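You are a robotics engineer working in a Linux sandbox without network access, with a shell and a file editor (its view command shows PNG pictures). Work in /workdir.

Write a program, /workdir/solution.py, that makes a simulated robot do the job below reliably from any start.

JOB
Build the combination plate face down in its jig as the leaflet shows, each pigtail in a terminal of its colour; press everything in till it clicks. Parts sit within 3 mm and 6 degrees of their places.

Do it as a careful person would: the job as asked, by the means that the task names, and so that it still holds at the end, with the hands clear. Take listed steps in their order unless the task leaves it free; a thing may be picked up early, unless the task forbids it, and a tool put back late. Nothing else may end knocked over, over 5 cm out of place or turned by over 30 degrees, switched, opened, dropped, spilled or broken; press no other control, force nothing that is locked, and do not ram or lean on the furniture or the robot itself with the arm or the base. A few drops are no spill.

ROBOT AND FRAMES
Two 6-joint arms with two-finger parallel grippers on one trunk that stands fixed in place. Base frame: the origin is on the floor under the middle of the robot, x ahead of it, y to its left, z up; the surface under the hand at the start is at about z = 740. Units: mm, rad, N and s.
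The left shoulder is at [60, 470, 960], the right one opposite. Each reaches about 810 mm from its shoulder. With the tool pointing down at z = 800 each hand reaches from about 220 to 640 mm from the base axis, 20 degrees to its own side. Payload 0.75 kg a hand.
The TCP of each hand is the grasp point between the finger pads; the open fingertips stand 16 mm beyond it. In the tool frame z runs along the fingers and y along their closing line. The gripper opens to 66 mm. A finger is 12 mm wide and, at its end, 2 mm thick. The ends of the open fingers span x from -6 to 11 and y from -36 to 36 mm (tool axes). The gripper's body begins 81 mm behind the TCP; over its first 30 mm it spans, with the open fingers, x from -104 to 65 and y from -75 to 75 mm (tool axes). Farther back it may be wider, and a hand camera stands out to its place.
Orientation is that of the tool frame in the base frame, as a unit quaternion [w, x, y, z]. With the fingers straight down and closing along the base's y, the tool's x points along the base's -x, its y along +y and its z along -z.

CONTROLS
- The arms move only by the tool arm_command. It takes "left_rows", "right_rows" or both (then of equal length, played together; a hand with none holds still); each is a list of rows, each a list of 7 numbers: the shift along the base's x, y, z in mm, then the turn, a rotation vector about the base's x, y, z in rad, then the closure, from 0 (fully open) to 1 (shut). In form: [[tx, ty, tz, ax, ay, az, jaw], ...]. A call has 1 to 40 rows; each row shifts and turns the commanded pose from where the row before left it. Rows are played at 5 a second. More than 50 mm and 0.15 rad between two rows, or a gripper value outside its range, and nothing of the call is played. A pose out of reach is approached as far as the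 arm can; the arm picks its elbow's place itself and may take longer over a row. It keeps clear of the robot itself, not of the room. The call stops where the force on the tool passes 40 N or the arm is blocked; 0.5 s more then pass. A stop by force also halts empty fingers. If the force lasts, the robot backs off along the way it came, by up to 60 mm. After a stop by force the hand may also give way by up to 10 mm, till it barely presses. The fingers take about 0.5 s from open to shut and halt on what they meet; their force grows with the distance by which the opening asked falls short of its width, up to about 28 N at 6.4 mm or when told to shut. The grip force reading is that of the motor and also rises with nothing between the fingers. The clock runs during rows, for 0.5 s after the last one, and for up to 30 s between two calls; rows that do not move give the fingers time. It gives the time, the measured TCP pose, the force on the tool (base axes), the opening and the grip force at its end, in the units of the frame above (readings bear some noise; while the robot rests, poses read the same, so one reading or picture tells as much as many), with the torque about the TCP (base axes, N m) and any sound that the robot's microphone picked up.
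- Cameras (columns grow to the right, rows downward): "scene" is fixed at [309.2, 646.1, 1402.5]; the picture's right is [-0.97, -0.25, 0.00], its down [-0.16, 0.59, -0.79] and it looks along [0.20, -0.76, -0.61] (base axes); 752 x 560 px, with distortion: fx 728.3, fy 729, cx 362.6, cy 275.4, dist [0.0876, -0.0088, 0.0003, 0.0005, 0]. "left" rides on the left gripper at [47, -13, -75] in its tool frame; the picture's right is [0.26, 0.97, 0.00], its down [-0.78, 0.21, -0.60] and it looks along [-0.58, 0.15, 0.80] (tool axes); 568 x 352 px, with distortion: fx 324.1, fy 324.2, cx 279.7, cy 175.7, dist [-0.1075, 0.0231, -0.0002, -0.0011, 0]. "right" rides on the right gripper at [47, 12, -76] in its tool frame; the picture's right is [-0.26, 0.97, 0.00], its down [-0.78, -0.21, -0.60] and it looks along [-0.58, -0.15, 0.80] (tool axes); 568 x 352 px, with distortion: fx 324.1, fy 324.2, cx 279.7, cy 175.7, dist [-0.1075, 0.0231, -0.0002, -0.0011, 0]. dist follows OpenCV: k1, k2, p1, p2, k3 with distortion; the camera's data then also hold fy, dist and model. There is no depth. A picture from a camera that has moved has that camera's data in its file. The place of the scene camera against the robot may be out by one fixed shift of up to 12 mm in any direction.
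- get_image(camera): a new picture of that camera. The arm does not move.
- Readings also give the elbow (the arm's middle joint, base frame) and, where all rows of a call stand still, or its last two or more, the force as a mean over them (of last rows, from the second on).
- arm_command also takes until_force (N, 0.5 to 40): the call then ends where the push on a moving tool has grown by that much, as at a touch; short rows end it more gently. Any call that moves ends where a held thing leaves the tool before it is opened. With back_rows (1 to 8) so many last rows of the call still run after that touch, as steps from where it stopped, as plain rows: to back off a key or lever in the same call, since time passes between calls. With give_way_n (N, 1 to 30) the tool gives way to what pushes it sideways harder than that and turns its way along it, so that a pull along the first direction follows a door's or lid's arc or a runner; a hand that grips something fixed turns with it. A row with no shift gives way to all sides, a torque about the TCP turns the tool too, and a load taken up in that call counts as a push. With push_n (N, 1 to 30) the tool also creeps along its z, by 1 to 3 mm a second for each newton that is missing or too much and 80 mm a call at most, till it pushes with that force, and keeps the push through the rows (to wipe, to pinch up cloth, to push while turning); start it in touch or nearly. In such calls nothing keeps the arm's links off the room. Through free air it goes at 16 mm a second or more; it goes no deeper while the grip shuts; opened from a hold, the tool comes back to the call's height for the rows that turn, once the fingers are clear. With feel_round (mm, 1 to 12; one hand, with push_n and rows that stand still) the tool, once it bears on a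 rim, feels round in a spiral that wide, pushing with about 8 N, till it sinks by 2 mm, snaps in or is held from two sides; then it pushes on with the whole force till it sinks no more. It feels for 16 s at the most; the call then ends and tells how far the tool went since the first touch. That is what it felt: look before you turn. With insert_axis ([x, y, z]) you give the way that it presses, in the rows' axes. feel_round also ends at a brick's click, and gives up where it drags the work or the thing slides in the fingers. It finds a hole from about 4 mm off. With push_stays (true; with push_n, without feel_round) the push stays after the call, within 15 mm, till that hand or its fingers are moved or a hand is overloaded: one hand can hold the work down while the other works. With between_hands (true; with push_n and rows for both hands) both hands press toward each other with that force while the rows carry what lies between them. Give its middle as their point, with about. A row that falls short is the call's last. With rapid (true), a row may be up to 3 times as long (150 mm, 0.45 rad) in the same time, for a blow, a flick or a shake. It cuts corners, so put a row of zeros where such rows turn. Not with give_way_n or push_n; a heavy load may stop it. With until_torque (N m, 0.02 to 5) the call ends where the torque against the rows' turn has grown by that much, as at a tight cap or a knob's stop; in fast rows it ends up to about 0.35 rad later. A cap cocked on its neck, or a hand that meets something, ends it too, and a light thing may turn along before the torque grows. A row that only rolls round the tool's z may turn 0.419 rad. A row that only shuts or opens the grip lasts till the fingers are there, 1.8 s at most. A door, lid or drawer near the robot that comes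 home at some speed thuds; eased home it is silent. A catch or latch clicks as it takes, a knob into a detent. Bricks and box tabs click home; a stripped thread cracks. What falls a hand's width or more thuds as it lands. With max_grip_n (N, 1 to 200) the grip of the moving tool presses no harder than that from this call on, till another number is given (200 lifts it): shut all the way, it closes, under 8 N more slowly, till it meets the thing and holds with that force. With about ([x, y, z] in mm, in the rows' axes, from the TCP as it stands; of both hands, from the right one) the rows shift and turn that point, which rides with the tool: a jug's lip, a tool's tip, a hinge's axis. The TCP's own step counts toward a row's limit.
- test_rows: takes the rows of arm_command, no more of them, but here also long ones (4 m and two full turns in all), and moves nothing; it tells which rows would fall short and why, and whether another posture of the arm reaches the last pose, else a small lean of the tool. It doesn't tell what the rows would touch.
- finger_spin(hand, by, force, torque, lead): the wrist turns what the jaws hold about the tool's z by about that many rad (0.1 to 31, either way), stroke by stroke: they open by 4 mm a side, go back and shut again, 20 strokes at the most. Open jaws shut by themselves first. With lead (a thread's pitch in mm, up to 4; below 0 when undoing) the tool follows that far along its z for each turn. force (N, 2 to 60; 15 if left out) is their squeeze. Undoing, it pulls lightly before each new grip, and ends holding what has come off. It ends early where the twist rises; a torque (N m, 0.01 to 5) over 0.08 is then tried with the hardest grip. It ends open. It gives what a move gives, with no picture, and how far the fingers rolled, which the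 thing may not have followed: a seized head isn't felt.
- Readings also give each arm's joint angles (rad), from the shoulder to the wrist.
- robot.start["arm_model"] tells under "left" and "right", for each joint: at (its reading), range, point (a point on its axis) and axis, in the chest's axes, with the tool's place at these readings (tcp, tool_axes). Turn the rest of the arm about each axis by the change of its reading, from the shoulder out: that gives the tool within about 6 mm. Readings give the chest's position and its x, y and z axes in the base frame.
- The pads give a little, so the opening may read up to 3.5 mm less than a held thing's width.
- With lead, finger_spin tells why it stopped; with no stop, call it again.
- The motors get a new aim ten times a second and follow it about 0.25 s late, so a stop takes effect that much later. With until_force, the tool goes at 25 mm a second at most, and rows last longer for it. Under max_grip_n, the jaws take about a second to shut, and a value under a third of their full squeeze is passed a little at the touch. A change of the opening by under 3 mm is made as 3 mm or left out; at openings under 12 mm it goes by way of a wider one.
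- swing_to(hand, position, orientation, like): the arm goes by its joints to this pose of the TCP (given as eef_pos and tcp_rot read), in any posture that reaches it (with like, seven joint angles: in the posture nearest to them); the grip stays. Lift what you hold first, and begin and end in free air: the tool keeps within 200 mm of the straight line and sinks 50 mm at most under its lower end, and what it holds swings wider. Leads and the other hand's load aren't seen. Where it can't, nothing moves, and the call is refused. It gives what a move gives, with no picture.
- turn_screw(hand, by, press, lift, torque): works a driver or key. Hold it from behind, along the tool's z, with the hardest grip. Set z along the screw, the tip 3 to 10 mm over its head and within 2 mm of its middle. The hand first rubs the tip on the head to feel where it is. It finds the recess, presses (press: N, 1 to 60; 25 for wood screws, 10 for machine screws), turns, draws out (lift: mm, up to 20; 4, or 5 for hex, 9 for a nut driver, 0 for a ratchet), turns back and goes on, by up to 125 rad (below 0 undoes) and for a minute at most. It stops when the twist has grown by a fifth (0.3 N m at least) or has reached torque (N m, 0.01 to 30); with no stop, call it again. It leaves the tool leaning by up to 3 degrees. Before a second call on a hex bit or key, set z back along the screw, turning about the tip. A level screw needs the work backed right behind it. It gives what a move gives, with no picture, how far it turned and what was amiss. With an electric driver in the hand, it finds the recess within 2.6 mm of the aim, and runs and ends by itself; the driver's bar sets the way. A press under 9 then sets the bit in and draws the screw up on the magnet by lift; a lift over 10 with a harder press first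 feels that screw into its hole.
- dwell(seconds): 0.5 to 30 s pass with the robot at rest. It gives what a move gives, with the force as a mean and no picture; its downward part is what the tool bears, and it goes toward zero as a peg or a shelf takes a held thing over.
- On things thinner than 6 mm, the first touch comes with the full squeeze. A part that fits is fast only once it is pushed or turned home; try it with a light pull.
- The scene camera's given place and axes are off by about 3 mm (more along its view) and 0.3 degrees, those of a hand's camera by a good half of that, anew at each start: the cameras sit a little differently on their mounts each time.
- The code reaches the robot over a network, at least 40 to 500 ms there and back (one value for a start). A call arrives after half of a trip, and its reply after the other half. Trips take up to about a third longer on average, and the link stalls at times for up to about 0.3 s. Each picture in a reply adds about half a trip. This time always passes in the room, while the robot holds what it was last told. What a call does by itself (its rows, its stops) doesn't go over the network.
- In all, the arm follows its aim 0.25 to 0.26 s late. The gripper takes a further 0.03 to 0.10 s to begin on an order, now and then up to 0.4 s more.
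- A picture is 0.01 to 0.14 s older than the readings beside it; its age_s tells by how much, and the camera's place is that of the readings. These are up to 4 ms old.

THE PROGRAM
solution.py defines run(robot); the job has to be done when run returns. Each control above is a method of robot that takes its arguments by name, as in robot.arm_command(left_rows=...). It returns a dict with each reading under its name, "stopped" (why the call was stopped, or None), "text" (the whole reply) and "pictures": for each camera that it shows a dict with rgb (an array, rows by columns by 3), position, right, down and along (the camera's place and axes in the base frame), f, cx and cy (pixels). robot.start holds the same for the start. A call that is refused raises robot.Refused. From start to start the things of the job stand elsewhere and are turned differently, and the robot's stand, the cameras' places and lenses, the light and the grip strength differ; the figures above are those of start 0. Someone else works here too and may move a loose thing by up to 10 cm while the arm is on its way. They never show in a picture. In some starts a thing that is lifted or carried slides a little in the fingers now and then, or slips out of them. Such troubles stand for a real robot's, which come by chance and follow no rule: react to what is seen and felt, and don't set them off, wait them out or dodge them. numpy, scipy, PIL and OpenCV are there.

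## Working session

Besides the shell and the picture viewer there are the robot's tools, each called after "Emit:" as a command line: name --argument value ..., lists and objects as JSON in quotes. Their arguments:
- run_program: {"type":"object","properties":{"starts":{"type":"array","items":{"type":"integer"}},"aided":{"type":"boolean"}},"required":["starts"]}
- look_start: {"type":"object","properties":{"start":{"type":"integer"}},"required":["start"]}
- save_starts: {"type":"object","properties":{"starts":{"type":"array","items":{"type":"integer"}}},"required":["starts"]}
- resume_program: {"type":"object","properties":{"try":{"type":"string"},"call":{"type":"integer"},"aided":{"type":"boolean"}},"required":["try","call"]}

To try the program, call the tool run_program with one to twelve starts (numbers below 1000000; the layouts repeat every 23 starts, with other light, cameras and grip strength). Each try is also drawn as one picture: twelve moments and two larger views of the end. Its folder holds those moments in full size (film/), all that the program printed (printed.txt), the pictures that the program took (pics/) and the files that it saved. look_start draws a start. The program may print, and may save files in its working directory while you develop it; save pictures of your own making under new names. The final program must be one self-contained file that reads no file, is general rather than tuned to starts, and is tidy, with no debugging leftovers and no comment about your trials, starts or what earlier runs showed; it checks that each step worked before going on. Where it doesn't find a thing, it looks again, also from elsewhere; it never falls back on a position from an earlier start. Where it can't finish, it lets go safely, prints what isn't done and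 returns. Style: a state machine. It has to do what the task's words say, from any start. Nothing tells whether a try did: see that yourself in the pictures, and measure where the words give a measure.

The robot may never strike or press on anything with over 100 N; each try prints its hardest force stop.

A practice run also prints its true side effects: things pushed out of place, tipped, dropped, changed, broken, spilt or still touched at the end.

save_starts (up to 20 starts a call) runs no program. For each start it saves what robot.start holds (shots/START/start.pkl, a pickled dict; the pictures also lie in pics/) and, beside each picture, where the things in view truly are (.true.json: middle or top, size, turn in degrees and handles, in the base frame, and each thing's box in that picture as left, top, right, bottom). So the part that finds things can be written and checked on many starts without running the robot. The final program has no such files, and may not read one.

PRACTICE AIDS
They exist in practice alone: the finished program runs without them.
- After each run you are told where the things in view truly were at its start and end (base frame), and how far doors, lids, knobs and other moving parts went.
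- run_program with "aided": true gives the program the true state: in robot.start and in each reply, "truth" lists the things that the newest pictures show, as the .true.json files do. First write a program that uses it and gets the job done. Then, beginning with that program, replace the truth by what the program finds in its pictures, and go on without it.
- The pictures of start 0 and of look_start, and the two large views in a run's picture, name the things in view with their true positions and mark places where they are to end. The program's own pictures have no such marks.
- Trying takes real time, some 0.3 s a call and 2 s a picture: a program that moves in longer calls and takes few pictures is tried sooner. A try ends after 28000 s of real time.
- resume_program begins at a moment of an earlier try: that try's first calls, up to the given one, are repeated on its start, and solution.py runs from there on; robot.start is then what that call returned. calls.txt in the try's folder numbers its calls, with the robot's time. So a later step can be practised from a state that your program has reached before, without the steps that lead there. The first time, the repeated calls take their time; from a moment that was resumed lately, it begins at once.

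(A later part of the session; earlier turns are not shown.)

Emit:
run_program --starts '[36,37,38,39,40,41,42,43,44,45]' --aided true

```text
start 36: the program ran to its end; ended at 2590 s after 1443 calls; force stops 0; side effects: none; picture: runs/050_start36/film.png
truly, at the start (base frame, mm): white face plate middle [429.0, 314.0, 756.0], turned 114.0 degrees; black module frame middle [589.0, 301.0, 761.0], turned -156.0 degrees; white socket module middle [415.0, -68.0, 751.0], turned 99.0 degrees; cream switch module middle [301.0, 59.0, 751.0], turned 72.0 degrees; grey bell push module middle [622.0, 13.0, 751.0], turned -126.0 degrees; blue pigtail middle [548.0, -68.0, 788.0], turned -90.0 degrees; green pigtail middle [549.0, -100.0, 788.0], turned -90.0 degrees; red pigtail middle [511.0, -67.0, 788.0], turned -90.0 degrees; black pigtail middle [548.0, -132.0, 788.0], turned -90.0 degrees; brown pigtail middle [511.0, -99.0, 788.0], turned -90.0 degrees; yellow pigtail middle [547.0, -164.0, 788.0], turned -90.0 degrees; white pigtail middle [512.0, -132.0, 788.0], turned -90.0 degrees; third blue terminal lever middle [443.0, -264.0, 776.0], turned to 60.0 degrees (shut 0.0, open 60.0); third orange terminal lever middle [460.0, -256.0, 776.0], turned to 60.0 degrees (shut 0.0, open 60.0); second blue terminal lever middle [451.0, -282.0, 776.0], turned to 60.0 degrees (shut 0.0, open 60.0); second orange terminal lever middle [469.0, -274.0, 776.0], turned to 60.0 degrees (shut 0.0, open 60.0)
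truly, at the end (base frame, mm): white face plate middle [490.0, 69.0, 762.0], turned 90.0 degrees; black module frame middle [490.0, 69.0, 768.0], turned -90.0 degrees; white socket module middle [489.0, 93.0, 775.0], turned -90.0 degrees; cream switch module middle [490.0, 69.0, 775.0], turned -90.0 degrees; grey bell push module middle [490.0, 45.0, 775.0], turned -90.0 degrees; blue pigtail middle [502.0, 93.0, 819.0], turned -140.0 degrees; green pigtail middle [489.0, 93.0, 819.0], turned -58.0 degrees; red pigtail middle [476.0, 93.0, 819.0], turned -40.0 degrees; black pigtail middle [500.0, 69.0, 819.0], turned -21.0 degrees; brown pigtail middle [480.0, 69.0, 819.0], turned -42.0 degrees; yellow pigtail middle [500.0, 45.0, 819.0], turned -131.0 degrees; white pigtail middle [480.0, 45.0, 819.0], turned -49.0 degrees; first blue terminal lever middle [460.0, -300.0, 776.0], turned to 60.0 degrees (shut 0.0, open 60.0); second blue terminal lever middle [451.0, -282.0, 776.0], turned to 60.0 degrees (shut 0.0, open 60.0); third blue terminal lever middle [443.0, -264.0, 776.0], turned to 60.0 degrees (shut 0.0, open 60.0); second orange terminal lever middle [469.0, -274.0, 776.0], turned to 60.0 degrees (shut 0.0, open 60.0)
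truly, parts that move: third blue terminal lever turns from 0 (shut) to 60 (open) degrees: 60 at the start, 60 to 60 on the way, 60 at the end; third orange terminal lever turns from 0 (shut) to 60 (open) degrees: 60 at the start, 60 to 60 on the way, 60 at the end; second blue terminal lever turns from 0 (shut) to 60 (open) degrees: 60 at the start, 60 to 60 on the way, 60 at the end; second orange terminal lever turns from 0 (shut) to 60 (open) degrees: 60 at the start, 60 to 60 on the way, 60 at the end; first blue terminal lever turns from 0 (shut) to 60 (open) degrees: 60 at the start, 60 to 60 on the way, 60 at the end; first orange terminal lever turns from 0 (shut) to 60 (open) degrees: 60 at the start, 60 to 60 on the way, 60 at the end

start 37: the program ran to its end; ended at 2462 s after 1275 calls; force stops 1, the hardest at 40 N; side effects: none; picture: runs/050_start37/film.png
truly, at the start (base frame, mm): white face plate middle [431.0, 134.0, 756.0], turned -32.0 degrees; black module frame middle [581.0, 76.0, 760.0], turned 79.0 degrees; white socket module middle [593.0, -63.0, 751.0], turned 149.0 degrees; cream switch module middle [378.0, -52.0, 751.0], turned -172.0 degrees; grey bell push module middle [314.0, -316.0, 751.0], turned 79.0 degrees; blue pigtail middle [548.0, -218.0, 788.0], turned -90.0 degrees; green pigtail middle [549.0, -250.0, 788.0], turned -90.0 degrees; red pigtail middle [511.0, -217.0, 788.0], turned -90.0 degrees; black pigtail middle [548.0, -282.0, 788.0], turned -90.0 degrees; brown pigtail middle [511.0, -249.0, 788.0], turned -90.0 degrees; yellow pigtail middle [547.0, -314.0, 788.0], turned -90.0 degrees; white pigtail middle [512.0, -282.0, 788.0], turned -90.0 degrees; third orange terminal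 lever middle [460.0, -406.0, 776.0], turned to 60.0 degrees (shut 0.0, open 60.0); third blue terminal lever middle [443.0, -414.0, 776.0], turned to 60.0 degrees (shut 0.0, open 60.0); second orange terminal lever middle [469.0, -424.0, 776.0], turned to 60.0 degrees (shut 0.0, open 60.0); second blue terminal lever middle [451.0, -432.0, 776.0], turned to 60.0 degrees (shut 0.0, open 60.0)
truly, at the end (base frame, mm): white face plate middle [489.0, -81.0, 762.0], turned -90.0 degrees; black module frame middle [489.0, -81.0, 768.0], turned -90.0 degrees; white socket module middle [489.0, -57.0, 775.0], turned -90.0 degrees; cream switch module middle [489.0, -81.0, 775.0], turned -90.0 degrees; grey bell push module middle [489.0, -105.0, 775.0], turned -90.0 degrees; blue pigtail middle [502.0, -57.0, 819.0], turned 34.0 degrees; green pigtail middle [489.0, -57.0, 819.0], turned -56.0 degrees; red pigtail middle [476.0, -57.0, 819.0], turned -164.0 degrees; black pigtail middle [499.0, -81.0, 819.0], turned 127.0 degrees; brown pigtail middle [479.0, -81.0, 819.0], turned -143.0 degrees; yellow pigtail middle [499.0, -104.0, 819.0], turned 165.0 degrees; white pigtail middle [479.0, -104.0, 819.0], turned -109.0 degrees; third blue terminal lever middle [443.0, -414.0, 776.0], turned to 60.0 degrees (shut 0.0, open 60.0); second blue terminal lever middle [451.0, -432.0, 776.0], turned to 60.0 degrees (shut 0.0, open 60.0); first blue terminal lever middle [460.0, -450.0, 776.0], turned to 60.0 degrees (shut 0.0, open 60.0); third orange terminal lever middle [460.0, -406.0, 776.0], turned to 60.0 degrees (shut 0.0, open 60.0)
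truly, parts that move: third orange terminal lever turns from 0 (shut) to 60 (open) degrees: 60 at the start, 60 to 60 on the way, 60 at the end; third blue terminal lever turns from 0 (shut) to 60 (open) degrees: 60 at the start, 60 to 60 on the way, 60 at the end; second orange terminal lever turns from 0 (shut) to 60 (open) degrees: 60 at the start, 60 to 60 on the way, 60 at the end; second blue terminal lever turns from 0 (shut) to 60 (open) degrees: 60 at the start, 60 to 60 on the way, 60 at the end; first blue terminal lever turns from 0 (shut) to 60 (open) degrees: 60 at the start, 60 to 60 on the way, 60 at the end; first orange terminal lever turns from 0 (shut) to 60 (open) degrees: 60 at the start, 60 to 60 on the way, 60 at the end

start 38: the program ran to its end; ended at 2599 s after 1468 calls; force stops 0; side effects: none; picture: runs/050_start38/film.png
truly, at the start (base frame, mm): white face plate middle [365.0, -46.0, 744.0], turned -147.0 degrees; black module frame middle [576.0, 191.0, 760.0], turned 22.0 degrees; white socket module middle [669.0, -98.0, 751.0], turned 73.0 degrees; cream switch module middle [496.0, -271.0, 751.0], turned 23.0 degrees; grey bell push module middle [352.0, -230.0, 751.0], turned -131.0 degrees; blue pigtail middle [598.0, -168.0, 788.0], turned -90.0 degrees; green pigtail middle [599.0, -200.0, 788.0], turned -90.0 degrees; red pigtail middle [561.0, -167.0, 788.0], turned -90.0 degrees; black pigtail middle [598.0, -232.0, 788.0], turned -90.0 degrees; brown pigtail middle [561.0, -199.0, 788.0], turned -90.0 degrees; yellow pigtail middle [597.0, -264.0, 788.0], turned -90.0 degrees; white pigtail middle [562.0, -232.0, 788.0], turned -90.0 degrees; second blue terminal lever middle [501.0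, -382.0, 776.0], turned to 60.0 degrees (shut 0.0, open 60.0); third blue terminal lever middle [493.0, -364.0, 776.0], turned to 60.0 degrees (shut 0.0, open 60.0); first blue terminal lever middle [510.0, -400.0, 776.0], turned to 60.0 degrees (shut 0.0, open 60.0); second orange terminal lever middle [519.0, -374.0, 776.0], turned to 60.0 degrees (shut 0.0, open 60.0)
truly, at the end (base frame, mm): white face plate middle [540.0, -31.0, 762.0], turned -90.0 degrees; black module frame middle [540.0, -31.0, 768.0], turned -90.0 degrees; white socket module middle [540.0, -7.0, 775.0], turned -90.0 degrees; cream switch module middle [540.0, -31.0, 775.0], turned -90.0 degrees; grey bell push module middle [540.0, -55.0, 775.0], turned -90.0 degrees; blue pigtail middle [553.0, -7.0, 819.0], turned -44.0 degrees; green pigtail middle [540.0, -7.0, 819.0], turned -60.0 degrees; red pigtail middle [527.0, -7.0, 819.0], turned -46.0 degrees; black pigtail middle [550.0, -31.0, 819.0], turned -33.0 degrees; brown pigtail middle [530.0, -31.0, 819.0], turned -135.0 degrees; yellow pigtail middle [549.0, -55.0, 819.0], turned -42.0 degrees; white pigtail middle [529.0, -55.0, 819.0], turned -35.0 degrees; third blue terminal lever middle [493.0, -364.0, 776.0], turned to 60.0 degrees (shut 0.0, open 60.0); second blue terminal lever middle [501.0, -382.0, 776.0], turned to 60.0 degrees (shut 0.0, open 60.0); first blue terminal lever middle [510.0, -400.0, 776.0], turned to 60.0 degrees (shut 0.0, open 60.0); third orange terminal lever middle [510.0, -356.0, 776.0], turned to 60.0 degrees (shut 0.0, open 60.0)
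truly, parts that move: second blue terminal lever turns from 0 (shut) to 60 (open) degrees: 60 at the start, 60 to 60 on the way, 60 at the end; third blue terminal lever turns from 0 (shut) to 60 (open) degrees: 60 at the start, 60 to 60 on the way, 60 at the end; first blue terminal lever turns from 0 (shut) to 60 (open) degrees: 60 at the start, 60 to 60 on the way, 60 at the end; second orange terminal lever turns from 0 (shut) to 60 (open) degrees: 60 at the start, 60 to 60 on the way, 60 at the end; third orange terminal lever turns from 0 (shut) to 60 (open) degrees: 60 at the start, 60 to 60 on the way, 60 at the end; first orange terminal lever turns from 0 (shut) to 60 (open) degrees: 60 at the start, 60 to 60 on the way, 60 at the end

start 39: the program ran to its end; ended at 2358 s after 1361 calls; force stops 0; side effects: none; picture: runs/050_start39/film.png
truly, at the start (base frame, mm): white face plate middle [325.0, 77.0, 744.0], turned 43.0 degrees; black module frame middle [515.0, 221.0, 759.0], turned -107.0 degrees; white socket module middle [393.0, -43.0, 751.0], turned -27.0 degrees; cream switch module middle [453.0, -273.0, 751.0], turned -57.0 degrees; grey bell push module middle [455.0, -189.0, 751.0], turned -103.0 degrees; blue pigtail middle [548.0, -168.0, 788.0], turned -90.0 degrees; green pigtail middle [549.0, -200.0, 788.0], turned -90.0 degrees; red pigtail middle [511.0, -167.0, 788.0], turned -90.0 degrees; black pigtail middle [548.0, -232.0, 788.0], turned -90.0 degrees; brown pigtail middle [511.0, -198.0, 788.0], turned -90.0 degrees; yellow pigtail middle [547.0, -264.0, 788.0], turned -90.0 degrees; white pigtail middle [512.0, -232.0, 788.0], turned -90.0 degrees; third blue terminal lever middle [443.0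, -364.0, 776.0], turned to 60.0 degrees (shut 0.0, open 60.0); third orange terminal lever middle [460.0, -356.0, 776.0], turned to 60.0 degrees (shut 0.0, open 60.0); second blue terminal lever middle [452.0, -382.0, 776.0], turned to 60.0 degrees (shut 0.0, open 60.0); second orange terminal lever middle [469.0, -374.0, 776.0], turned to 60.0 degrees (shut 0.0, open 60.0)
truly, at the end (base frame, mm): white face plate middle [490.0, -30.0, 762.0], turned 90.0 degrees; black module frame middle [490.0, -30.0, 768.0], turned -90.0 degrees; white socket module middle [489.0, -6.0, 775.0], turned -90.0 degrees; cream switch module middle [490.0, -30.0, 775.0], turned -90.0 degrees; grey bell push module middle [490.0, -54.0, 775.0], turned -90.0 degrees; blue pigtail middle [502.0, -6.0, 819.0], turned -132.0 degrees; green pigtail middle [489.0, -6.0, 819.0], turned -76.0 degrees; red pigtail middle [476.0, -6.0, 819.0], turned -158.0 degrees; black pigtail middle [500.0, -30.0, 819.0], turned 83.0 degrees; brown pigtail middle [480.0, -30.0, 819.0], turned -126.0 degrees; yellow pigtail middle [500.0, -55.0, 819.0], turned 3.0 degrees; white pigtail middle [480.0, -55.0, 819.0], turned -39.0 degrees; second blue terminal lever middle [452.0, -382.0, 776.0], turned to 60.0 degrees (shut 0.0, open 60.0); third blue terminal lever middle [443.0, -364.0, 776.0], turned to 60.0 degrees (shut 0.0, open 60.0); first blue terminal lever middle [460.0, -399.0, 776.0], turned to 60.0 degrees (shut 0.0, open 60.0); second orange terminal lever middle [469.0, -374.0, 776.0], turned to 60.0 degrees (shut 0.0, open 60.0)
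truly, parts that move: third blue terminal lever turns from 0 (shut) to 60 (open) degrees: 60 at the start, 60 to 60 on the way, 60 at the end; third orange terminal lever turns from 0 (shut) to 60 (open) degrees: 60 at the start, 60 to 60 on the way, 60 at the end; second blue terminal lever turns from 0 (shut) to 60 (open) degrees: 60 at the start, 60 to 60 on the way, 60 at the end; second orange terminal lever turns from 0 (shut) to 60 (open) degrees: 60 at the start, 60 to 60 on the way, 60 at the end; first blue terminal lever turns from 0 (shut) to 60 (open) degrees: 60 at the start, 60 to 60 on the way, 60 at the end; first orange terminal lever turns from 0 (shut) to 60 (open) degrees: 60 at the start, 60 to 60 on the way, 60 at the end

start 40: the program ran to its end; ended at 2589 s after 1430 calls; force stops 0; side effects: none; picture: runs/050_start40/film.png
truly, at the start (base frame, mm): white face plate middle [401.0, 130.0, 754.0], turned -162.0 degrees; black module frame middle [550.0, 228.0, 758.0], turned -103.0 degrees; white socket module middle [365.0, -18.0, 751.0], turned 97.0 degrees; cream switch module middle [584.0, -332.0, 751.0], turned -6.0 degrees; grey bell push module middle [352.0, -316.0, 751.0], turned 107.0 degrees; blue pigtail middle [548.0, -168.0, 788.0], turned -90.0 degrees; green pigtail middle [549.0, -200.0, 788.0], turned -90.0 degrees; red pigtail middle [511.0, -167.0, 788.0], turned -90.0 degrees; black pigtail middle [548.0, -232.0, 788.0], turned -90.0 degrees; brown pigtail middle [511.0, -199.0, 788.0], turned -90.0 degrees; yellow pigtail middle [547.0, -264.0, 788.0], turned -90.0 degrees; white pigtail middle [512.0, -232.0, 788.0], turned -90.0 degrees; third blue terminal lever middle [443.0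, -364.0, 776.0], turned to 60.0 degrees (shut 0.0, open 60.0); third orange terminal lever middle [460.0, -356.0, 776.0], turned to 60.0 degrees (shut 0.0, open 60.0); second blue terminal lever middle [451.0, -382.0, 776.0], turned to 60.0 degrees (shut 0.0, open 60.0); second orange terminal lever middle [469.0, -374.0, 776.0], turned to 60.0 degrees (shut 0.0, open 60.0)
truly, at the end (base frame, mm): white face plate middle [491.0, -29.0, 762.0], turned 90.0 degrees; black module frame middle [491.0, -29.0, 768.0], turned -90.0 degrees; white socket module middle [491.0, -5.0, 775.0], turned -90.0 degrees; cream switch module middle [491.0, -29.0, 775.0], turned -90.0 degrees; grey bell push module middle [491.0, -53.0, 775.0], turned -90.0 degrees; blue pigtail middle [504.0, -5.0, 819.0], turned 9.0 degrees; green pigtail middle [491.0, -5.0, 819.0], turned -62.0 degrees; red pigtail middle [478.0, -5.0, 819.0], turned -83.0 degrees; black pigtail middle [501.0, -29.0, 819.0], turned 89.0 degrees; brown pigtail middle [481.0, -29.0, 819.0], turned -115.0 degrees; yellow pigtail middle [501.0, -53.0, 819.0], turned -19.0 degrees; white pigtail middle [481.0, -53.0, 819.0], turned -35.0 degrees; second blue terminal lever middle [451.0, -382.0, 776.0], turned to 60.0 degrees (shut 0.0, open 60.0); third blue terminal lever middle [443.0, -364.0, 776.0], turned to 60.0 degrees (shut 0.0, open 60.0); first blue terminal lever middle [460.0, -400.0, 776.0], turned to 60.0 degrees (shut 0.0, open 60.0); second orange terminal lever middle [469.0, -374.0, 776.0], turned to 60.0 degrees (shut 0.0, open 60.0)
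truly, parts that move: third blue terminal lever turns from 0 (shut) to 60 (open) degrees: 60 at the start, 60 to 60 on the way, 60 at the end; third orange terminal lever turns from 0 (shut) to 60 (open) degrees: 60 at the start, 60 to 60 on the way, 60 at the end; second blue terminal lever turns from 0 (shut) to 60 (open) degrees: 60 at the start, 60 to 60 on the way, 60 at the end; second orange terminal lever turns from 0 (shut) to 60 (open) degrees: 60 at the start, 60 to 60 on the way, 60 at the end; first blue terminal lever turns from 0 (shut) to 60 (open) degrees: 60 at the start, 60 to 60 on the way, 60 at the end; first orange terminal lever turns from 0 (shut) to 60 (open) degrees: 60 at the start, 60 to 60 on the way, 60 at the end

start 41: the program ran to its end; ended at 2031 s after 1210 calls; force stops 0; side effects: none; picture: runs/050_start41/film.png
truly, at the start (base frame, mm): white face plate middle [342.0, 61.0, 744.0], turned -86.0 degrees; black module frame middle [596.0, -49.0, 755.0], turned 108.0 degrees; white socket module middle [357.0, -108.0, 751.0], turned 22.0 degrees; cream switch module middle [341.0, -195.0, 751.0], turned -39.0 degrees; grey bell push module middle [381.0, -345.0, 751.0], turned -173.0 degrees; blue pigtail middle [548.0, -268.0, 788.0], turned -90.0 degrees; green pigtail middle [549.0, -300.0, 788.0], turned -90.0 degrees; red pigtail middle [511.0, -267.0, 788.0], turned -90.0 degrees; black pigtail middle [548.0, -332.0, 788.0], turned -90.0 degrees; brown pigtail middle [511.0, -299.0, 788.0], turned -90.0 degrees; yellow pigtail middle [547.0, -364.0, 788.0], turned -90.0 degrees; white pigtail middle [512.0, -332.0, 788.0], turned -90.0 degrees; third blue terminal lever middle [443.0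, -464.0, 776.0], turned to 60.0 degrees (shut 0.0, open 60.0); third orange terminal lever middle [460.0, -456.0, 776.0], turned to 60.0 degrees (shut 0.0, open 60.0); second blue terminal lever middle [451.0, -482.0, 776.0], turned to 60.0 degrees (shut 0.0, open 60.0); second orange terminal lever middle [469.0, -474.0, 776.0], turned to 60.0 degrees (shut 0.0, open 60.0)
truly, at the end (base frame, mm): white face plate middle [489.0, -131.0, 762.0], turned -90.0 degrees; black module frame middle [489.0, -131.0, 768.0], turned -90.0 degrees; white socket module middle [489.0, -107.0, 775.0], turned -90.0 degrees; cream switch module middle [489.0, -131.0, 775.0], turned -90.0 degrees; grey bell push module middle [489.0, -155.0, 775.0], turned -89.0 degrees; blue pigtail middle [502.0, -107.0, 819.0], turned -130.0 degrees; green pigtail middle [489.0, -107.0, 819.0], turned -51.0 degrees; red pigtail middle [476.0, -107.0, 819.0], turned 51.0 degrees; black pigtail middle [499.0, -131.0, 819.0], turned 136.0 degrees; brown pigtail middle [479.0, -131.0, 819.0], turned -127.0 degrees; yellow pigtail middle [499.0, -155.0, 819.0], turned 169.0 degrees; white pigtail middle [479.0, -155.0, 819.0], turned -28.0 degrees; third blue terminal lever middle [443.0, -464.0, 776.0], turned to 60.0 degrees (shut 0.0, open 60.0); second blue terminal lever middle [451.0, -482.0, 776.0], turned to 60.0 degrees (shut 0.0, open 60.0); third orange terminal lever middle [460.0, -456.0, 776.0], turned to 60.0 degrees (shut 0.0, open 60.0); second orange terminal lever middle [469.0, -474.0, 776.0], turned to 60.0 degrees (shut 0.0, open 60.0)
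truly, parts that move: third blue terminal lever turns from 0 (shut) to 60 (open) degrees: 60 at the start, 60 to 60 on the way, 60 at the end; third orange terminal lever turns from 0 (shut) to 60 (open) degrees: 60 at the start, 60 to 60 on the way, 60 at the end; second blue terminal lever turns from 0 (shut) to 60 (open) degrees: 60 at the start, 60 to 60 on the way, 60 at the end; second orange terminal lever turns from 0 (shut) to 60 (open) degrees: 60 at the start, 60 to 60 on the way, 60 at the end; first orange terminal lever turns from 0 (shut) to 60 (open) degrees: 60 at the start, 60 to 60 on the way, 60 at the end

start 42: the program ran to its end; ended at 1993 s after 1144 calls; force stops 0; side effects: none; picture: runs/050_start42/film.png
truly, at the start (base frame, mm): white face plate middle [408.0, 123.0, 752.0], turned -135.0 degrees; black module frame middle [579.0, 162.0, 760.0], turned -45.0 degrees; white socket module middle [473.0, -238.0, 751.0], turned -141.0 degrees; cream switch module middle [596.0, -404.0, 751.0], turned -177.0 degrees; grey bell push module middle [396.0, -155.0, 751.0], turned 77.0 degrees; blue pigtail middle [598.0, -218.0, 788.0], turned -90.0 degrees; green pigtail middle [599.0, -250.0, 788.0], turned -90.0 degrees; red pigtail middle [561.0, -217.0, 788.0], turned -90.0 degrees; black pigtail middle [598.0, -282.0, 788.0], turned -90.0 degrees; brown pigtail middle [561.0, -249.0, 788.0], turned -90.0 degrees; yellow pigtail middle [597.0, -314.0, 788.0], turned -90.0 degrees; white pigtail middle [562.0, -282.0, 788.0], turned -90.0 degrees; third blue terminal lever middle [493.0, -414.0, 776.0], turned to 60.0 degrees (shut 0.0, open 60.0); third orange terminal lever middle [510.0, -406.0,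 776.0], turned to 60.0 degrees (shut 0.0, open 60.0); second blue terminal lever middle [501.0, -432.0, 776.0], turned to 60.0 degrees (shut 0.0, open 60.0); second orange terminal lever middle [519.0, -424.0, 776.0], turned to 60.0 degrees (shut 0.0, open 60.0)
truly, at the end (base frame, mm): white face plate middle [540.0, -80.0, 762.0], turned -90.0 degrees; black module frame middle [540.0, -80.0, 768.0], turned -90.0 degrees; white socket module middle [540.0, -56.0, 775.0], turned -90.0 degrees; cream switch module middle [540.0, -80.0, 775.0], turned -89.0 degrees; grey bell push module middle [540.0, -104.0, 775.0], turned -89.0 degrees; blue pigtail middle [553.0, -56.0, 819.0], turned -54.0 degrees; green pigtail middle [540.0, -56.0, 819.0], turned -62.0 degrees; red pigtail middle [527.0, -56.0, 819.0], turned -98.0 degrees; black pigtail middle [550.0, -80.0, 819.0], turned -24.0 degrees; brown pigtail middle [530.0, -80.0, 819.0], turned -125.0 degrees; yellow pigtail middle [550.0, -104.0, 819.0], turned -43.0 degrees; white pigtail middle [530.0, -104.0, 819.0], turned -19.0 degrees; third blue terminal lever middle [493.0, -414.0, 776.0], turned to 60.0 degrees (shut 0.0, open 60.0); second blue terminal lever middle [501.0, -432.0, 776.0], turned to 60.0 degrees (shut 0.0, open 60.0); first blue terminal lever middle [510.0, -450.0, 776.0], turned to 60.0 degrees (shut 0.0, open 60.0); third orange terminal lever middle [510.0, -406.0, 776.0], turned to 60.0 degrees (shut 0.0, open 60.0)
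truly, parts that move: third blue terminal lever turns from 0 (shut) to 60 (open) degrees: 60 at the start, 60 to 60 on the way, 60 at the end; third orange terminal lever turns from 0 (shut) to 60 (open) degrees: 60 at the start, 60 to 60 on the way, 60 at the end; second blue terminal lever turns from 0 (shut) to 60 (open) degrees: 60 at the start, 60 to 60 on the way, 60 at the end; second orange terminal lever turns from 0 (shut) to 60 (open) degrees: 60 at the start, 60 to 60 on the way, 60 at the end; first blue terminal lever turns from 0 (shut) to 60 (open) degrees: 60 at the start, 60 to 60 on the way, 60 at the end; first orange terminal lever turns from 0 (shut) to 60 (open) degrees: 60 at the start, 60 to 60 on the way, 60 at the end

start 43: the program ran to its end; ended at 2130 s after 1265 calls; force stops 0; side effects: none; picture: runs/050_start43/film.png
truly, at the start (base frame, mm): white face plate middle [448.0, 265.0, 756.0], turned -96.0 degrees; black module frame middle [339.0, 86.0, 748.0], turned 0.0 degrees; white socket module middle [609.0, -120.0, 751.0], turned -145.0 degrees; cream switch module middle [565.0, -298.0, 751.0], turned -68.0 degrees; grey bell push module middle [355.0, -106.0, 751.0], turned -165.0 degrees; blue pigtail middle [548.0, -118.0, 788.0], turned -90.0 degrees; green pigtail middle [549.0, -150.0, 788.0], turned -90.0 degrees; red pigtail middle [511.0, -117.0, 788.0], turned -90.0 degrees; black pigtail middle [548.0, -182.0, 788.0], turned -90.0 degrees; brown pigtail middle [511.0, -148.0, 788.0], turned -90.0 degrees; yellow pigtail middle [547.0, -214.0, 788.0], turned -90.0 degrees; white pigtail middle [512.0, -182.0, 788.0], turned -90.0 degrees; third blue terminal lever middle [443.0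, -314.0, 776.0], turned to 60.0 degrees (shut 0.0, open 60.0); third orange terminal lever middle [460.0, -306.0, 776.0], turned to 60.0 degrees (shut 0.0, open 60.0); second blue terminal lever middle [452.0, -332.0, 776.0], turned to 60.0 degrees (shut 0.0, open 60.0); second orange terminal lever middle [469.0, -324.0, 776.0], turned to 60.0 degrees (shut 0.0, open 60.0)
truly, at the end (base frame, mm): white face plate middle [490.0, 20.0, 762.0], turned 90.0 degrees; black module frame middle [490.0, 20.0, 768.0], turned -90.0 degrees; white socket module middle [490.0, 44.0, 775.0], turned -90.0 degrees; cream switch module middle [490.0, 20.0, 775.0], turned -90.0 degrees; grey bell push module middle [489.0, -4.0, 775.0], turned -90.0 degrees; blue pigtail middle [503.0, 44.0, 819.0], turned -54.0 degrees; green pigtail middle [490.0, 44.0, 819.0], turned -66.0 degrees; red pigtail middle [477.0, 44.0, 819.0], turned -42.0 degrees; black pigtail middle [499.0, 20.0, 819.0], turned -38.0 degrees; brown pigtail middle [479.0, 20.0, 819.0], turned -129.0 degrees; yellow pigtail middle [499.0, -5.0, 819.0], turned -65.0 degrees; white pigtail middle [479.0, -5.0, 819.0], turned -35.0 degrees; first blue terminal lever middle [460.0, -349.0, 776.0], turned to 60.0 degrees (shut 0.0, open 60.0); second blue terminal lever middle [452.0, -332.0, 776.0], turned to 60.0 degrees (shut 0.0, open 60.0); third blue terminal lever middle [443.0, -314.0, 776.0], turned to 60.0 degrees (shut 0.0, open 60.0); first orange terminal lever middle [477.0, -342.0, 776.0], turned to 60.0 degrees (shut 0.0, open 60.0)
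truly, parts that move: third blue terminal lever turns from 0 (shut) to 60 (open) degrees: 60 at the start, 60 to 60 on the way, 60 at the end; third orange terminal lever turns from 0 (shut) to 60 (open) degrees: 60 at the start, 60 to 60 on the way, 60 at the end; second blue terminal lever turns from 0 (shut) to 60 (open) degrees: 60 at the start, 60 to 60 on the way, 60 at the end; second orange terminal lever turns from 0 (shut) to 60 (open) degrees: 60 at the start, 60 to 60 on the way, 60 at the end; first blue terminal lever turns from 0 (shut) to 60 (open) degrees: 60 at the start, 60 to 60 on the way, 60 at the end; first orange terminal lever turns from 0 (shut) to 60 (open) degrees: 60 at the start, 60 to 60 on the way, 60 at the end

start 44: the program ran to its end; ended at 2290 s after 1347 calls; force stops 0; side effects: none; picture: runs/050_start44/film.png
truly, at the start (base frame, mm): white face plate middle [336.0, 21.0, 744.0], turned -28.0 degrees; black module frame middle [581.0, 176.0, 761.0], turned 73.0 degrees; white socket module middle [620.0, -26.0, 751.0], turned 155.0 degrees; cream switch module middle [619.0, -249.0, 751.0], turned -3.0 degrees; grey bell push module middle [372.0, -96.0, 751.0], turned -57.0 degrees; blue pigtail middle [548.0, -168.0, 788.0], turned -90.0 degrees; green pigtail middle [549.0, -200.0, 788.0], turned -90.0 degrees; red pigtail middle [511.0, -167.0, 788.0], turned -90.0 degrees; black pigtail middle [548.0, -232.0, 788.0], turned -90.0 degrees; brown pigtail middle [511.0, -199.0, 788.0], turned -90.0 degrees; yellow pigtail middle [547.0, -264.0, 788.0], turned -90.0 degrees; white pigtail middle [512.0, -232.0, 788.0], turned -90.0 degrees; third blue terminal lever middle [443.0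, -364.0, 776.0], turned to 60.0 degrees (shut 0.0, open 60.0); third orange terminal lever middle [460.0, -356.0, 776.0], turned to 60.0 degrees (shut 0.0, open 60.0); second blue terminal lever middle [451.0, -382.0, 776.0], turned to 60.0 degrees (shut 0.0, open 60.0); second orange terminal lever middle [469.0, -374.0, 776.0], turned to 60.0 degrees (shut 0.0, open 60.0)
truly, at the end (base frame, mm): white face plate middle [490.0, -29.0, 762.0], turned -90.0 degrees; black module frame middle [490.0, -29.0, 768.0], turned -90.0 degrees; white socket module middle [490.0, -5.0, 775.0], turned -90.0 degrees; cream switch module middle [490.0, -29.0, 775.0], turned -90.0 degrees; grey bell push module middle [490.0, -54.0, 775.0], turned -90.0 degrees; blue pigtail middle [503.0, -6.0, 819.0], turned -41.0 degrees; green pigtail middle [490.0, -6.0, 819.0], turned -64.0 degrees; red pigtail middle [477.0, -5.0, 819.0], turned -61.0 degrees; black pigtail middle [500.0, -29.0, 819.0], turned 87.0 degrees; brown pigtail middle [480.0, -29.0, 819.0], turned -127.0 degrees; yellow pigtail middle [500.0, -54.0, 819.0], turned -19.0 degrees; white pigtail middle [480.0, -53.0, 819.0], turned -25.0 degrees; second blue terminal lever middle [451.0, -382.0, 776.0], turned to 60.0 degrees (shut 0.0, open 60.0); third blue terminal lever middle [443.0, -364.0, 776.0], turned to 60.0 degrees (shut 0.0, open 60.0); first blue terminal lever middle [460.0, -400.0, 776.0], turned to 60.0 degrees (shut 0.0, open 60.0); second orange terminal lever middle [469.0, -374.0, 776.0], turned to 60.0 degrees (shut 0.0, open 60.0)
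truly, parts that move: third blue terminal lever turns from 0 (shut) to 60 (open) degrees: 60 at the start, 60 to 60 on the way, 60 at the end; third orange terminal lever turns from 0 (shut) to 60 (open) degrees: 60 at the start, 60 to 60 on the way, 60 at the end; second blue terminal lever turns from 0 (shut) to 60 (open) degrees: 60 at the start, 60 to 60 on the way, 60 at the end; second orange terminal lever turns from 0 (shut) to 60 (open) degrees: 60 at the start, 60 to 60 on the way, 60 at the end; first orange terminal lever turns from 0 (shut) to 60 (open) degrees: 60 at the start, 60 to 60 on the way, 60 at the end; first blue terminal lever turns from 0 (shut) to 60 (open) degrees: 60 at the start, 60 to 60 on the way, 60 at the end

start 45: the program ran to its end; ended at 2589 s after 1257 calls; force stops 0; side effects: none; picture: runs/050_start45/film.png
truly, at the start (base frame, mm): white face plate middle [403.0, 202.0, 757.0], turned -113.0 degrees; black module frame middle [596.0, 286.0, 757.0], turned -135.0 degrees; white socket module middle [421.0, -126.0, 751.0], turned 120.0 degrees; cream switch module middle [363.0, -217.0, 751.0], turned -61.0 degrees; grey bell push module middle [585.0, -288.0, 751.0], turned -16.0 degrees; blue pigtail middle [548.0, -118.0, 788.0], turned -90.0 degrees; green pigtail middle [549.0, -150.0, 788.0], turned -90.0 degrees; red pigtail middle [511.0, -117.0, 788.0], turned -90.0 degrees; black pigtail middle [548.0, -182.0, 788.0], turned -90.0 degrees; brown pigtail middle [511.0, -149.0, 788.0], turned -90.0 degrees; yellow pigtail middle [547.0, -214.0, 788.0], turned -90.0 degrees; white pigtail middle [512.0, -182.0, 788.0], turned -90.0 degrees; third blue terminal lever middle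 [443.0, -314.0, 776.0], turned to 60.0 degrees (shut 0.0, open 60.0); third orange terminal lever middle [460.0, -306.0, 776.0], turned to 60.0 degrees (shut 0.0, open 60.0); second blue terminal lever middle [451.0, -332.0, 776.0], turned to 60.0 degrees (shut 0.0, open 60.0); second orange terminal lever middle [469.0, -324.0, 776.0], turned to 60.0 degrees (shut 0.0, open 60.0)
truly, at the end (base frame, mm): white face plate middle [491.0, 21.0, 762.0], turned -90.0 degrees; black module frame middle [491.0, 21.0, 768.0], turned -90.0 degrees; white socket module middle [491.0, 45.0, 775.0], turned -90.0 degrees; cream switch module middle [491.0, 21.0, 775.0], turned -90.0 degrees; grey bell push module middle [491.0, -3.0, 775.0], turned -90.0 degrees; blue pigtail middle [504.0, 45.0, 819.0], turned -47.0 degrees; green pigtail middle [491.0, 45.0, 819.0], turned -67.0 degrees; red pigtail middle [478.0, 45.0, 819.0], turned -52.0 degrees; black pigtail middle [501.0, 21.0, 819.0], turned -37.0 degrees; brown pigtail middle [481.0, 21.0, 819.0], turned -120.0 degrees; yellow pigtail middle [501.0, -3.0, 819.0], turned -56.0 degrees; white pigtail middle [481.0, -3.0, 819.0], turned -30.0 degrees; first blue terminal lever middle [460.0, -350.0, 776.0], turned to 60.0 degrees (shut 0.0, open 60.0); second blue terminal lever middle [451.0, -332.0, 776.0], turned to 60.0 degrees (shut 0.0, open 60.0); third blue terminal lever middle [443.0, -314.0, 776.0], turned to 60.0 degrees (shut 0.0, open 60.0); first orange terminal lever middle [477.0, -342.0, 776.0], turned to 60.0 degrees (shut 0.0, open 60.0)
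truly, parts that move: third blue terminal lever turns from 0 (shut) to 60 (open) degrees: 60 at the start, 60 to 60 on the way, 60 at the end; third orange terminal lever turns from 0 (shut) to 60 (open) degrees: 60 at the start, 60 to 60 on the way, 60 at the end; second blue terminal lever turns from 0 (shut) to 60 (open) degrees: 60 at the start, 60 to 60 on the way, 60 at the end; second orange terminal lever turns from 0 (shut) to 60 (open) degrees: 60 at the start, 60 to 60 on the way, 60 at the end; first blue terminal lever turns from 0 (shut) to 60 (open) degrees: 60 at the start, 60 to 60 on the way, 60 at the end; first orange terminal lever turns from 0 (shut) to 60 (open) degrees: 60 at the start, 60 to 60 on the way, 60 at the end
```

```bash
cd /workdir && ls && wc -l src/*.py exp.py && cat build.sh && cat exp.py
```

```text
N
__pycache__
a.png
a.py
a.txt
an1.py
an10.py
an2.py
an3.py
an4.py
an5.py
an6.py
an7.py
an8.py
an9.py
b.txt
base.py
build.sh
c1.py
cal.pkl
d.txt
d1.py
d2.py
dev.py
dev2.py
dry.py
e1.py
e10.py
e11.py
e12.py
e13.py
e2.py
e20.py
e21.py
e3.py
e4.py
e5.py
e6.py
e7.py
e8.py
e9.py
ed.py
exp.py
feas.py
feas2.py
geo.py
h1.py
h2.py
h3.py
j1.py
j2.py
j3.py
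j4.py
jig_items.pkl
jig_p.pkl
k1.py
k10.py
k11.py
k12.py
k13.py
k14.py
k2.py
k3.py
k4.py
k5.py
k6.py
k7.py
k8.py
k9.py
last.sh
lay.py
m1.py
m2.py
mem.txt
models_dev.py
o.png
out.sh
p1.py
p2.py
p3.py
pics
q.py
r1.py
r2.py
r3.py
res.py
runs
s1.py
s2.py
s3.py
s4.py
s5.py
s6.py
sa.pkl
sb.pkl
seg.sh
seq.py
sheet.py
shots
sm.sh
solution.py
src
src_038
src_047
src_049
st.py
start0
t1.py
t2.py
t3.py
tr.sh
v
ws.sh
   208 src/10_geometry.py
   122 src/20_arm.py
   209 src/30_vision.py
    67 src/32_colours.py
   172 src/35_shapes.py
   271 src/40_motion.py
   166 src/50_plan.py
   201 src/55_find.py
   116 src/57_wire.py
   344 src/60_bench.py
   317 src/70_hands.py
   273 src/80_job.py
    64 exp.py
  2530 total
#!/bin/sh
# usage: build.sh [extra files]  -> solution.py
cd /workdir; cat src/*.py "$@" > solution.py; python3 -m py_compile solution.py


import pickle,builtins,zlib,io,traceback,time as _time
_out=open('out.txt','w');_all=open('all.txt','w')
np.set_printoptions(precision=2,suppress=True,linewidth=200)
ROBOT=[None]
def note(*a,level=1):
    for f in (_all,_out)[:3-level]: builtins.print(*a,file=f,flush=True)
def print(*a): note('[%d]'%ROBOT[0].n,*a)
def twist(A,B): return '[%.1f %.1f %.1f | %.1f %.1f %.1f]'%tuple(difference(A,B)*[1,1,1,57.3,57.3,57.3])
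_log=open('log.pkl','wb')
def keep(tag,v,**kw):
    pickle.dump(dict(tag=tag,n=ROBOT[0].n,side=v.arm.side,rgb=v.rgb.astype(np.uint8),free=np.packbits(v.free),focal=v.focal,centre=v.centre,dist=v.dist,T=v.T,q=v.q,tool=v.arm.tool(v.q),opening=v.arm.opening,**kw),_log);_log.flush()
class Counted:
    def __init__(s,robot,n=0): s.r=robot;s.n=n;s.start=robot.start;s.Refused=robot.Refused;ROBOT[0]=s
    def __getattr__(s,k):
        f=getattr(s.r,k)
        def g(**kw):
            s.n+=1;r=f(**kw)
            if r.get('stopped') or r.get('heard') or 'out of reach' in r['text']: note('      (%d %s: %s / %s)'%(s.n,k,(r.get('stopped') or '')[:70],r.get('heard')),*([r[h+k2] for h in ('right','left') if h in (r.get('stopped') or '') for k2 in ('_wrist_force','_joint angles')]))
            if 'truth' in r: watch(s.n,k,r)
            return r
        return g
_seen={};JOB=[None]
def watch(n,k,r):
    J=JOB[0];held=[a.load[0] for a in J.arms if a.load] if J else []
    words=[{PLATE:'face plate',FRAME:'frame',MODULE:' module$',WIRE:p.name}[p.kind] for p in held];moved=[]
    for x in r['truth']:
        if 'centre' not in x: continue
        v=np.array([*x['centre'],x.get('tilt',0)/1.5],float);o=_seen.get(x['name'])
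        if o is None or np.abs(v-o).max()>2.5:
            _seen[x['name']]=v
            if o is not None:
                mine=any(w in x['name']+'$' for w in words)
                note('      truth',n,k,x['name'],x['centre'],x.get('tilt'),level=2)
                if not mine and not any(w in m for m in moved for w in ('plate',)): moved.append('%s %s t%d'%(x['name'],(v-o)[:3].astype(int).tolist(),x.get('tilt',0)))
    if moved: note('      TRUTH',n,'; '.join(moved))
_G=dict(PLATE=PLATE,FRAME=FRAME,MODULE=MODULE,WIRE=WIRE)
class _P(pickle.Pickler):
    def persistent_id(s,o):
        if isinstance(o,Counted): return 'robot'
        if isinstance(o,Kind): return [k for k in _G if _G[k] is o][0]
        if isinstance(o,type) and globals().get(o.__name__) is o and o.__name__!='Rotation': return o.__name__
class _U(pickle.Unpickler):
    def persistent_load(s,k): return ROBOT[0] if k=='robot' else globals()[k]
def checkpoint(job,state):
    JOB[0]=job
    b=io.BytesIO();_P(b).dump((job,state));open('ck%d.pkl'%ROBOT[0].n,'wb').write(zlib.compress(b.getvalue(),1))
def restore(robot,path):
    Counted(robot,int(path.split('ck')[-1][:-4]));return _U(io.BytesIO(zlib.decompress(open(path,'rb').read()))).load()
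RESUME=[]
def patch(job,state): return state
def upgrade(job):
    job.__dict__.setdefault('surveys',1)
    for a in job.arms: a.__dict__.setdefault('footing',a.base)
    for p in job.parts: p.__dict__.setdefault('presses',0);p.__dict__.setdefault('tried',[])
def run(robot):
    try:
        if robot.start['time']>0:
            def age(p):
                j=restore(robot,'/workdir/runs/'+p+'.pkl')[0];return abs(max(a.reply['time'] for a in j.arms)-robot.start['time'])+sum(100*np.abs(a.q-np.array(robot.start[a.side+'_joint angles'])[SEVEN]).max() for a in j.arms)
            job,state=restore(robot,'/workdir/runs/'+min(RESUME,key=age)+'.pkl');upgrade(job);job.run(patch(job,state))
        else: Job(Counted(robot)).run()
    except Exception: note(traceback.format_exc())
```

```bash
cd /workdir && cat tr.sh ws.sh; ./tr.sh 050 | cut -c1-170 | head -60
```

```text
#!/bin/sh
# troubles of a batch: tr.sh 047
for d in /workdir/runs/$1_start*; do echo "== ${d##*_}: $(grep -E "Trouble|Traceback|Error|done|is built" $d/out.txt | cut -c1-75 | sed 's/Trouble: //; s/the //g; s/ pigtail//; s/ where it has to go//; s/ out of fingers//' | tr '\n' ';' | cut -c1-${2:-500})"; done
#!/bin/sh
# wire insertion summary: ws.sh 039
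for d in /workdir/runs/$1_start*; do echo -n "${d##*/}: "; awk '/Step: fit pigtail/{p=1} p&&/locate .* pigtail/{c=substr($2,1,3)} p&&/entered left/{l=$3} p&&/pressed/{s=($0~/snap/)?"":" FAIL"; printf "%s(l%s F%s%s) ", c,l,$2,s}' $d/out.txt; echo; done
== start36: [924] green lies so in hand that it cannot be plac;[1443] The plate is built.;
== start37: [743] fingers missed bell push;[1275] The plate is built.;
== start38: [279] module is no longer there;[1037] green lies so in hand that it cannot be pla;[1468] The plate is built.;
== start39: [196] fingers missed module;[598] fingers missed module;[1361] The plate is built.;
== start40: [892] blue lies so in hand that it cannot be place;[1430] The plate is built.;
== start41: [1210] The plate is built.;
== start42: [1144] The plate is built.;
== start43: [1265] The plate is built.;
== start44: [999] red slipped;[1347] The plate is built.;
== start45: [1257] The plate is built.;
```

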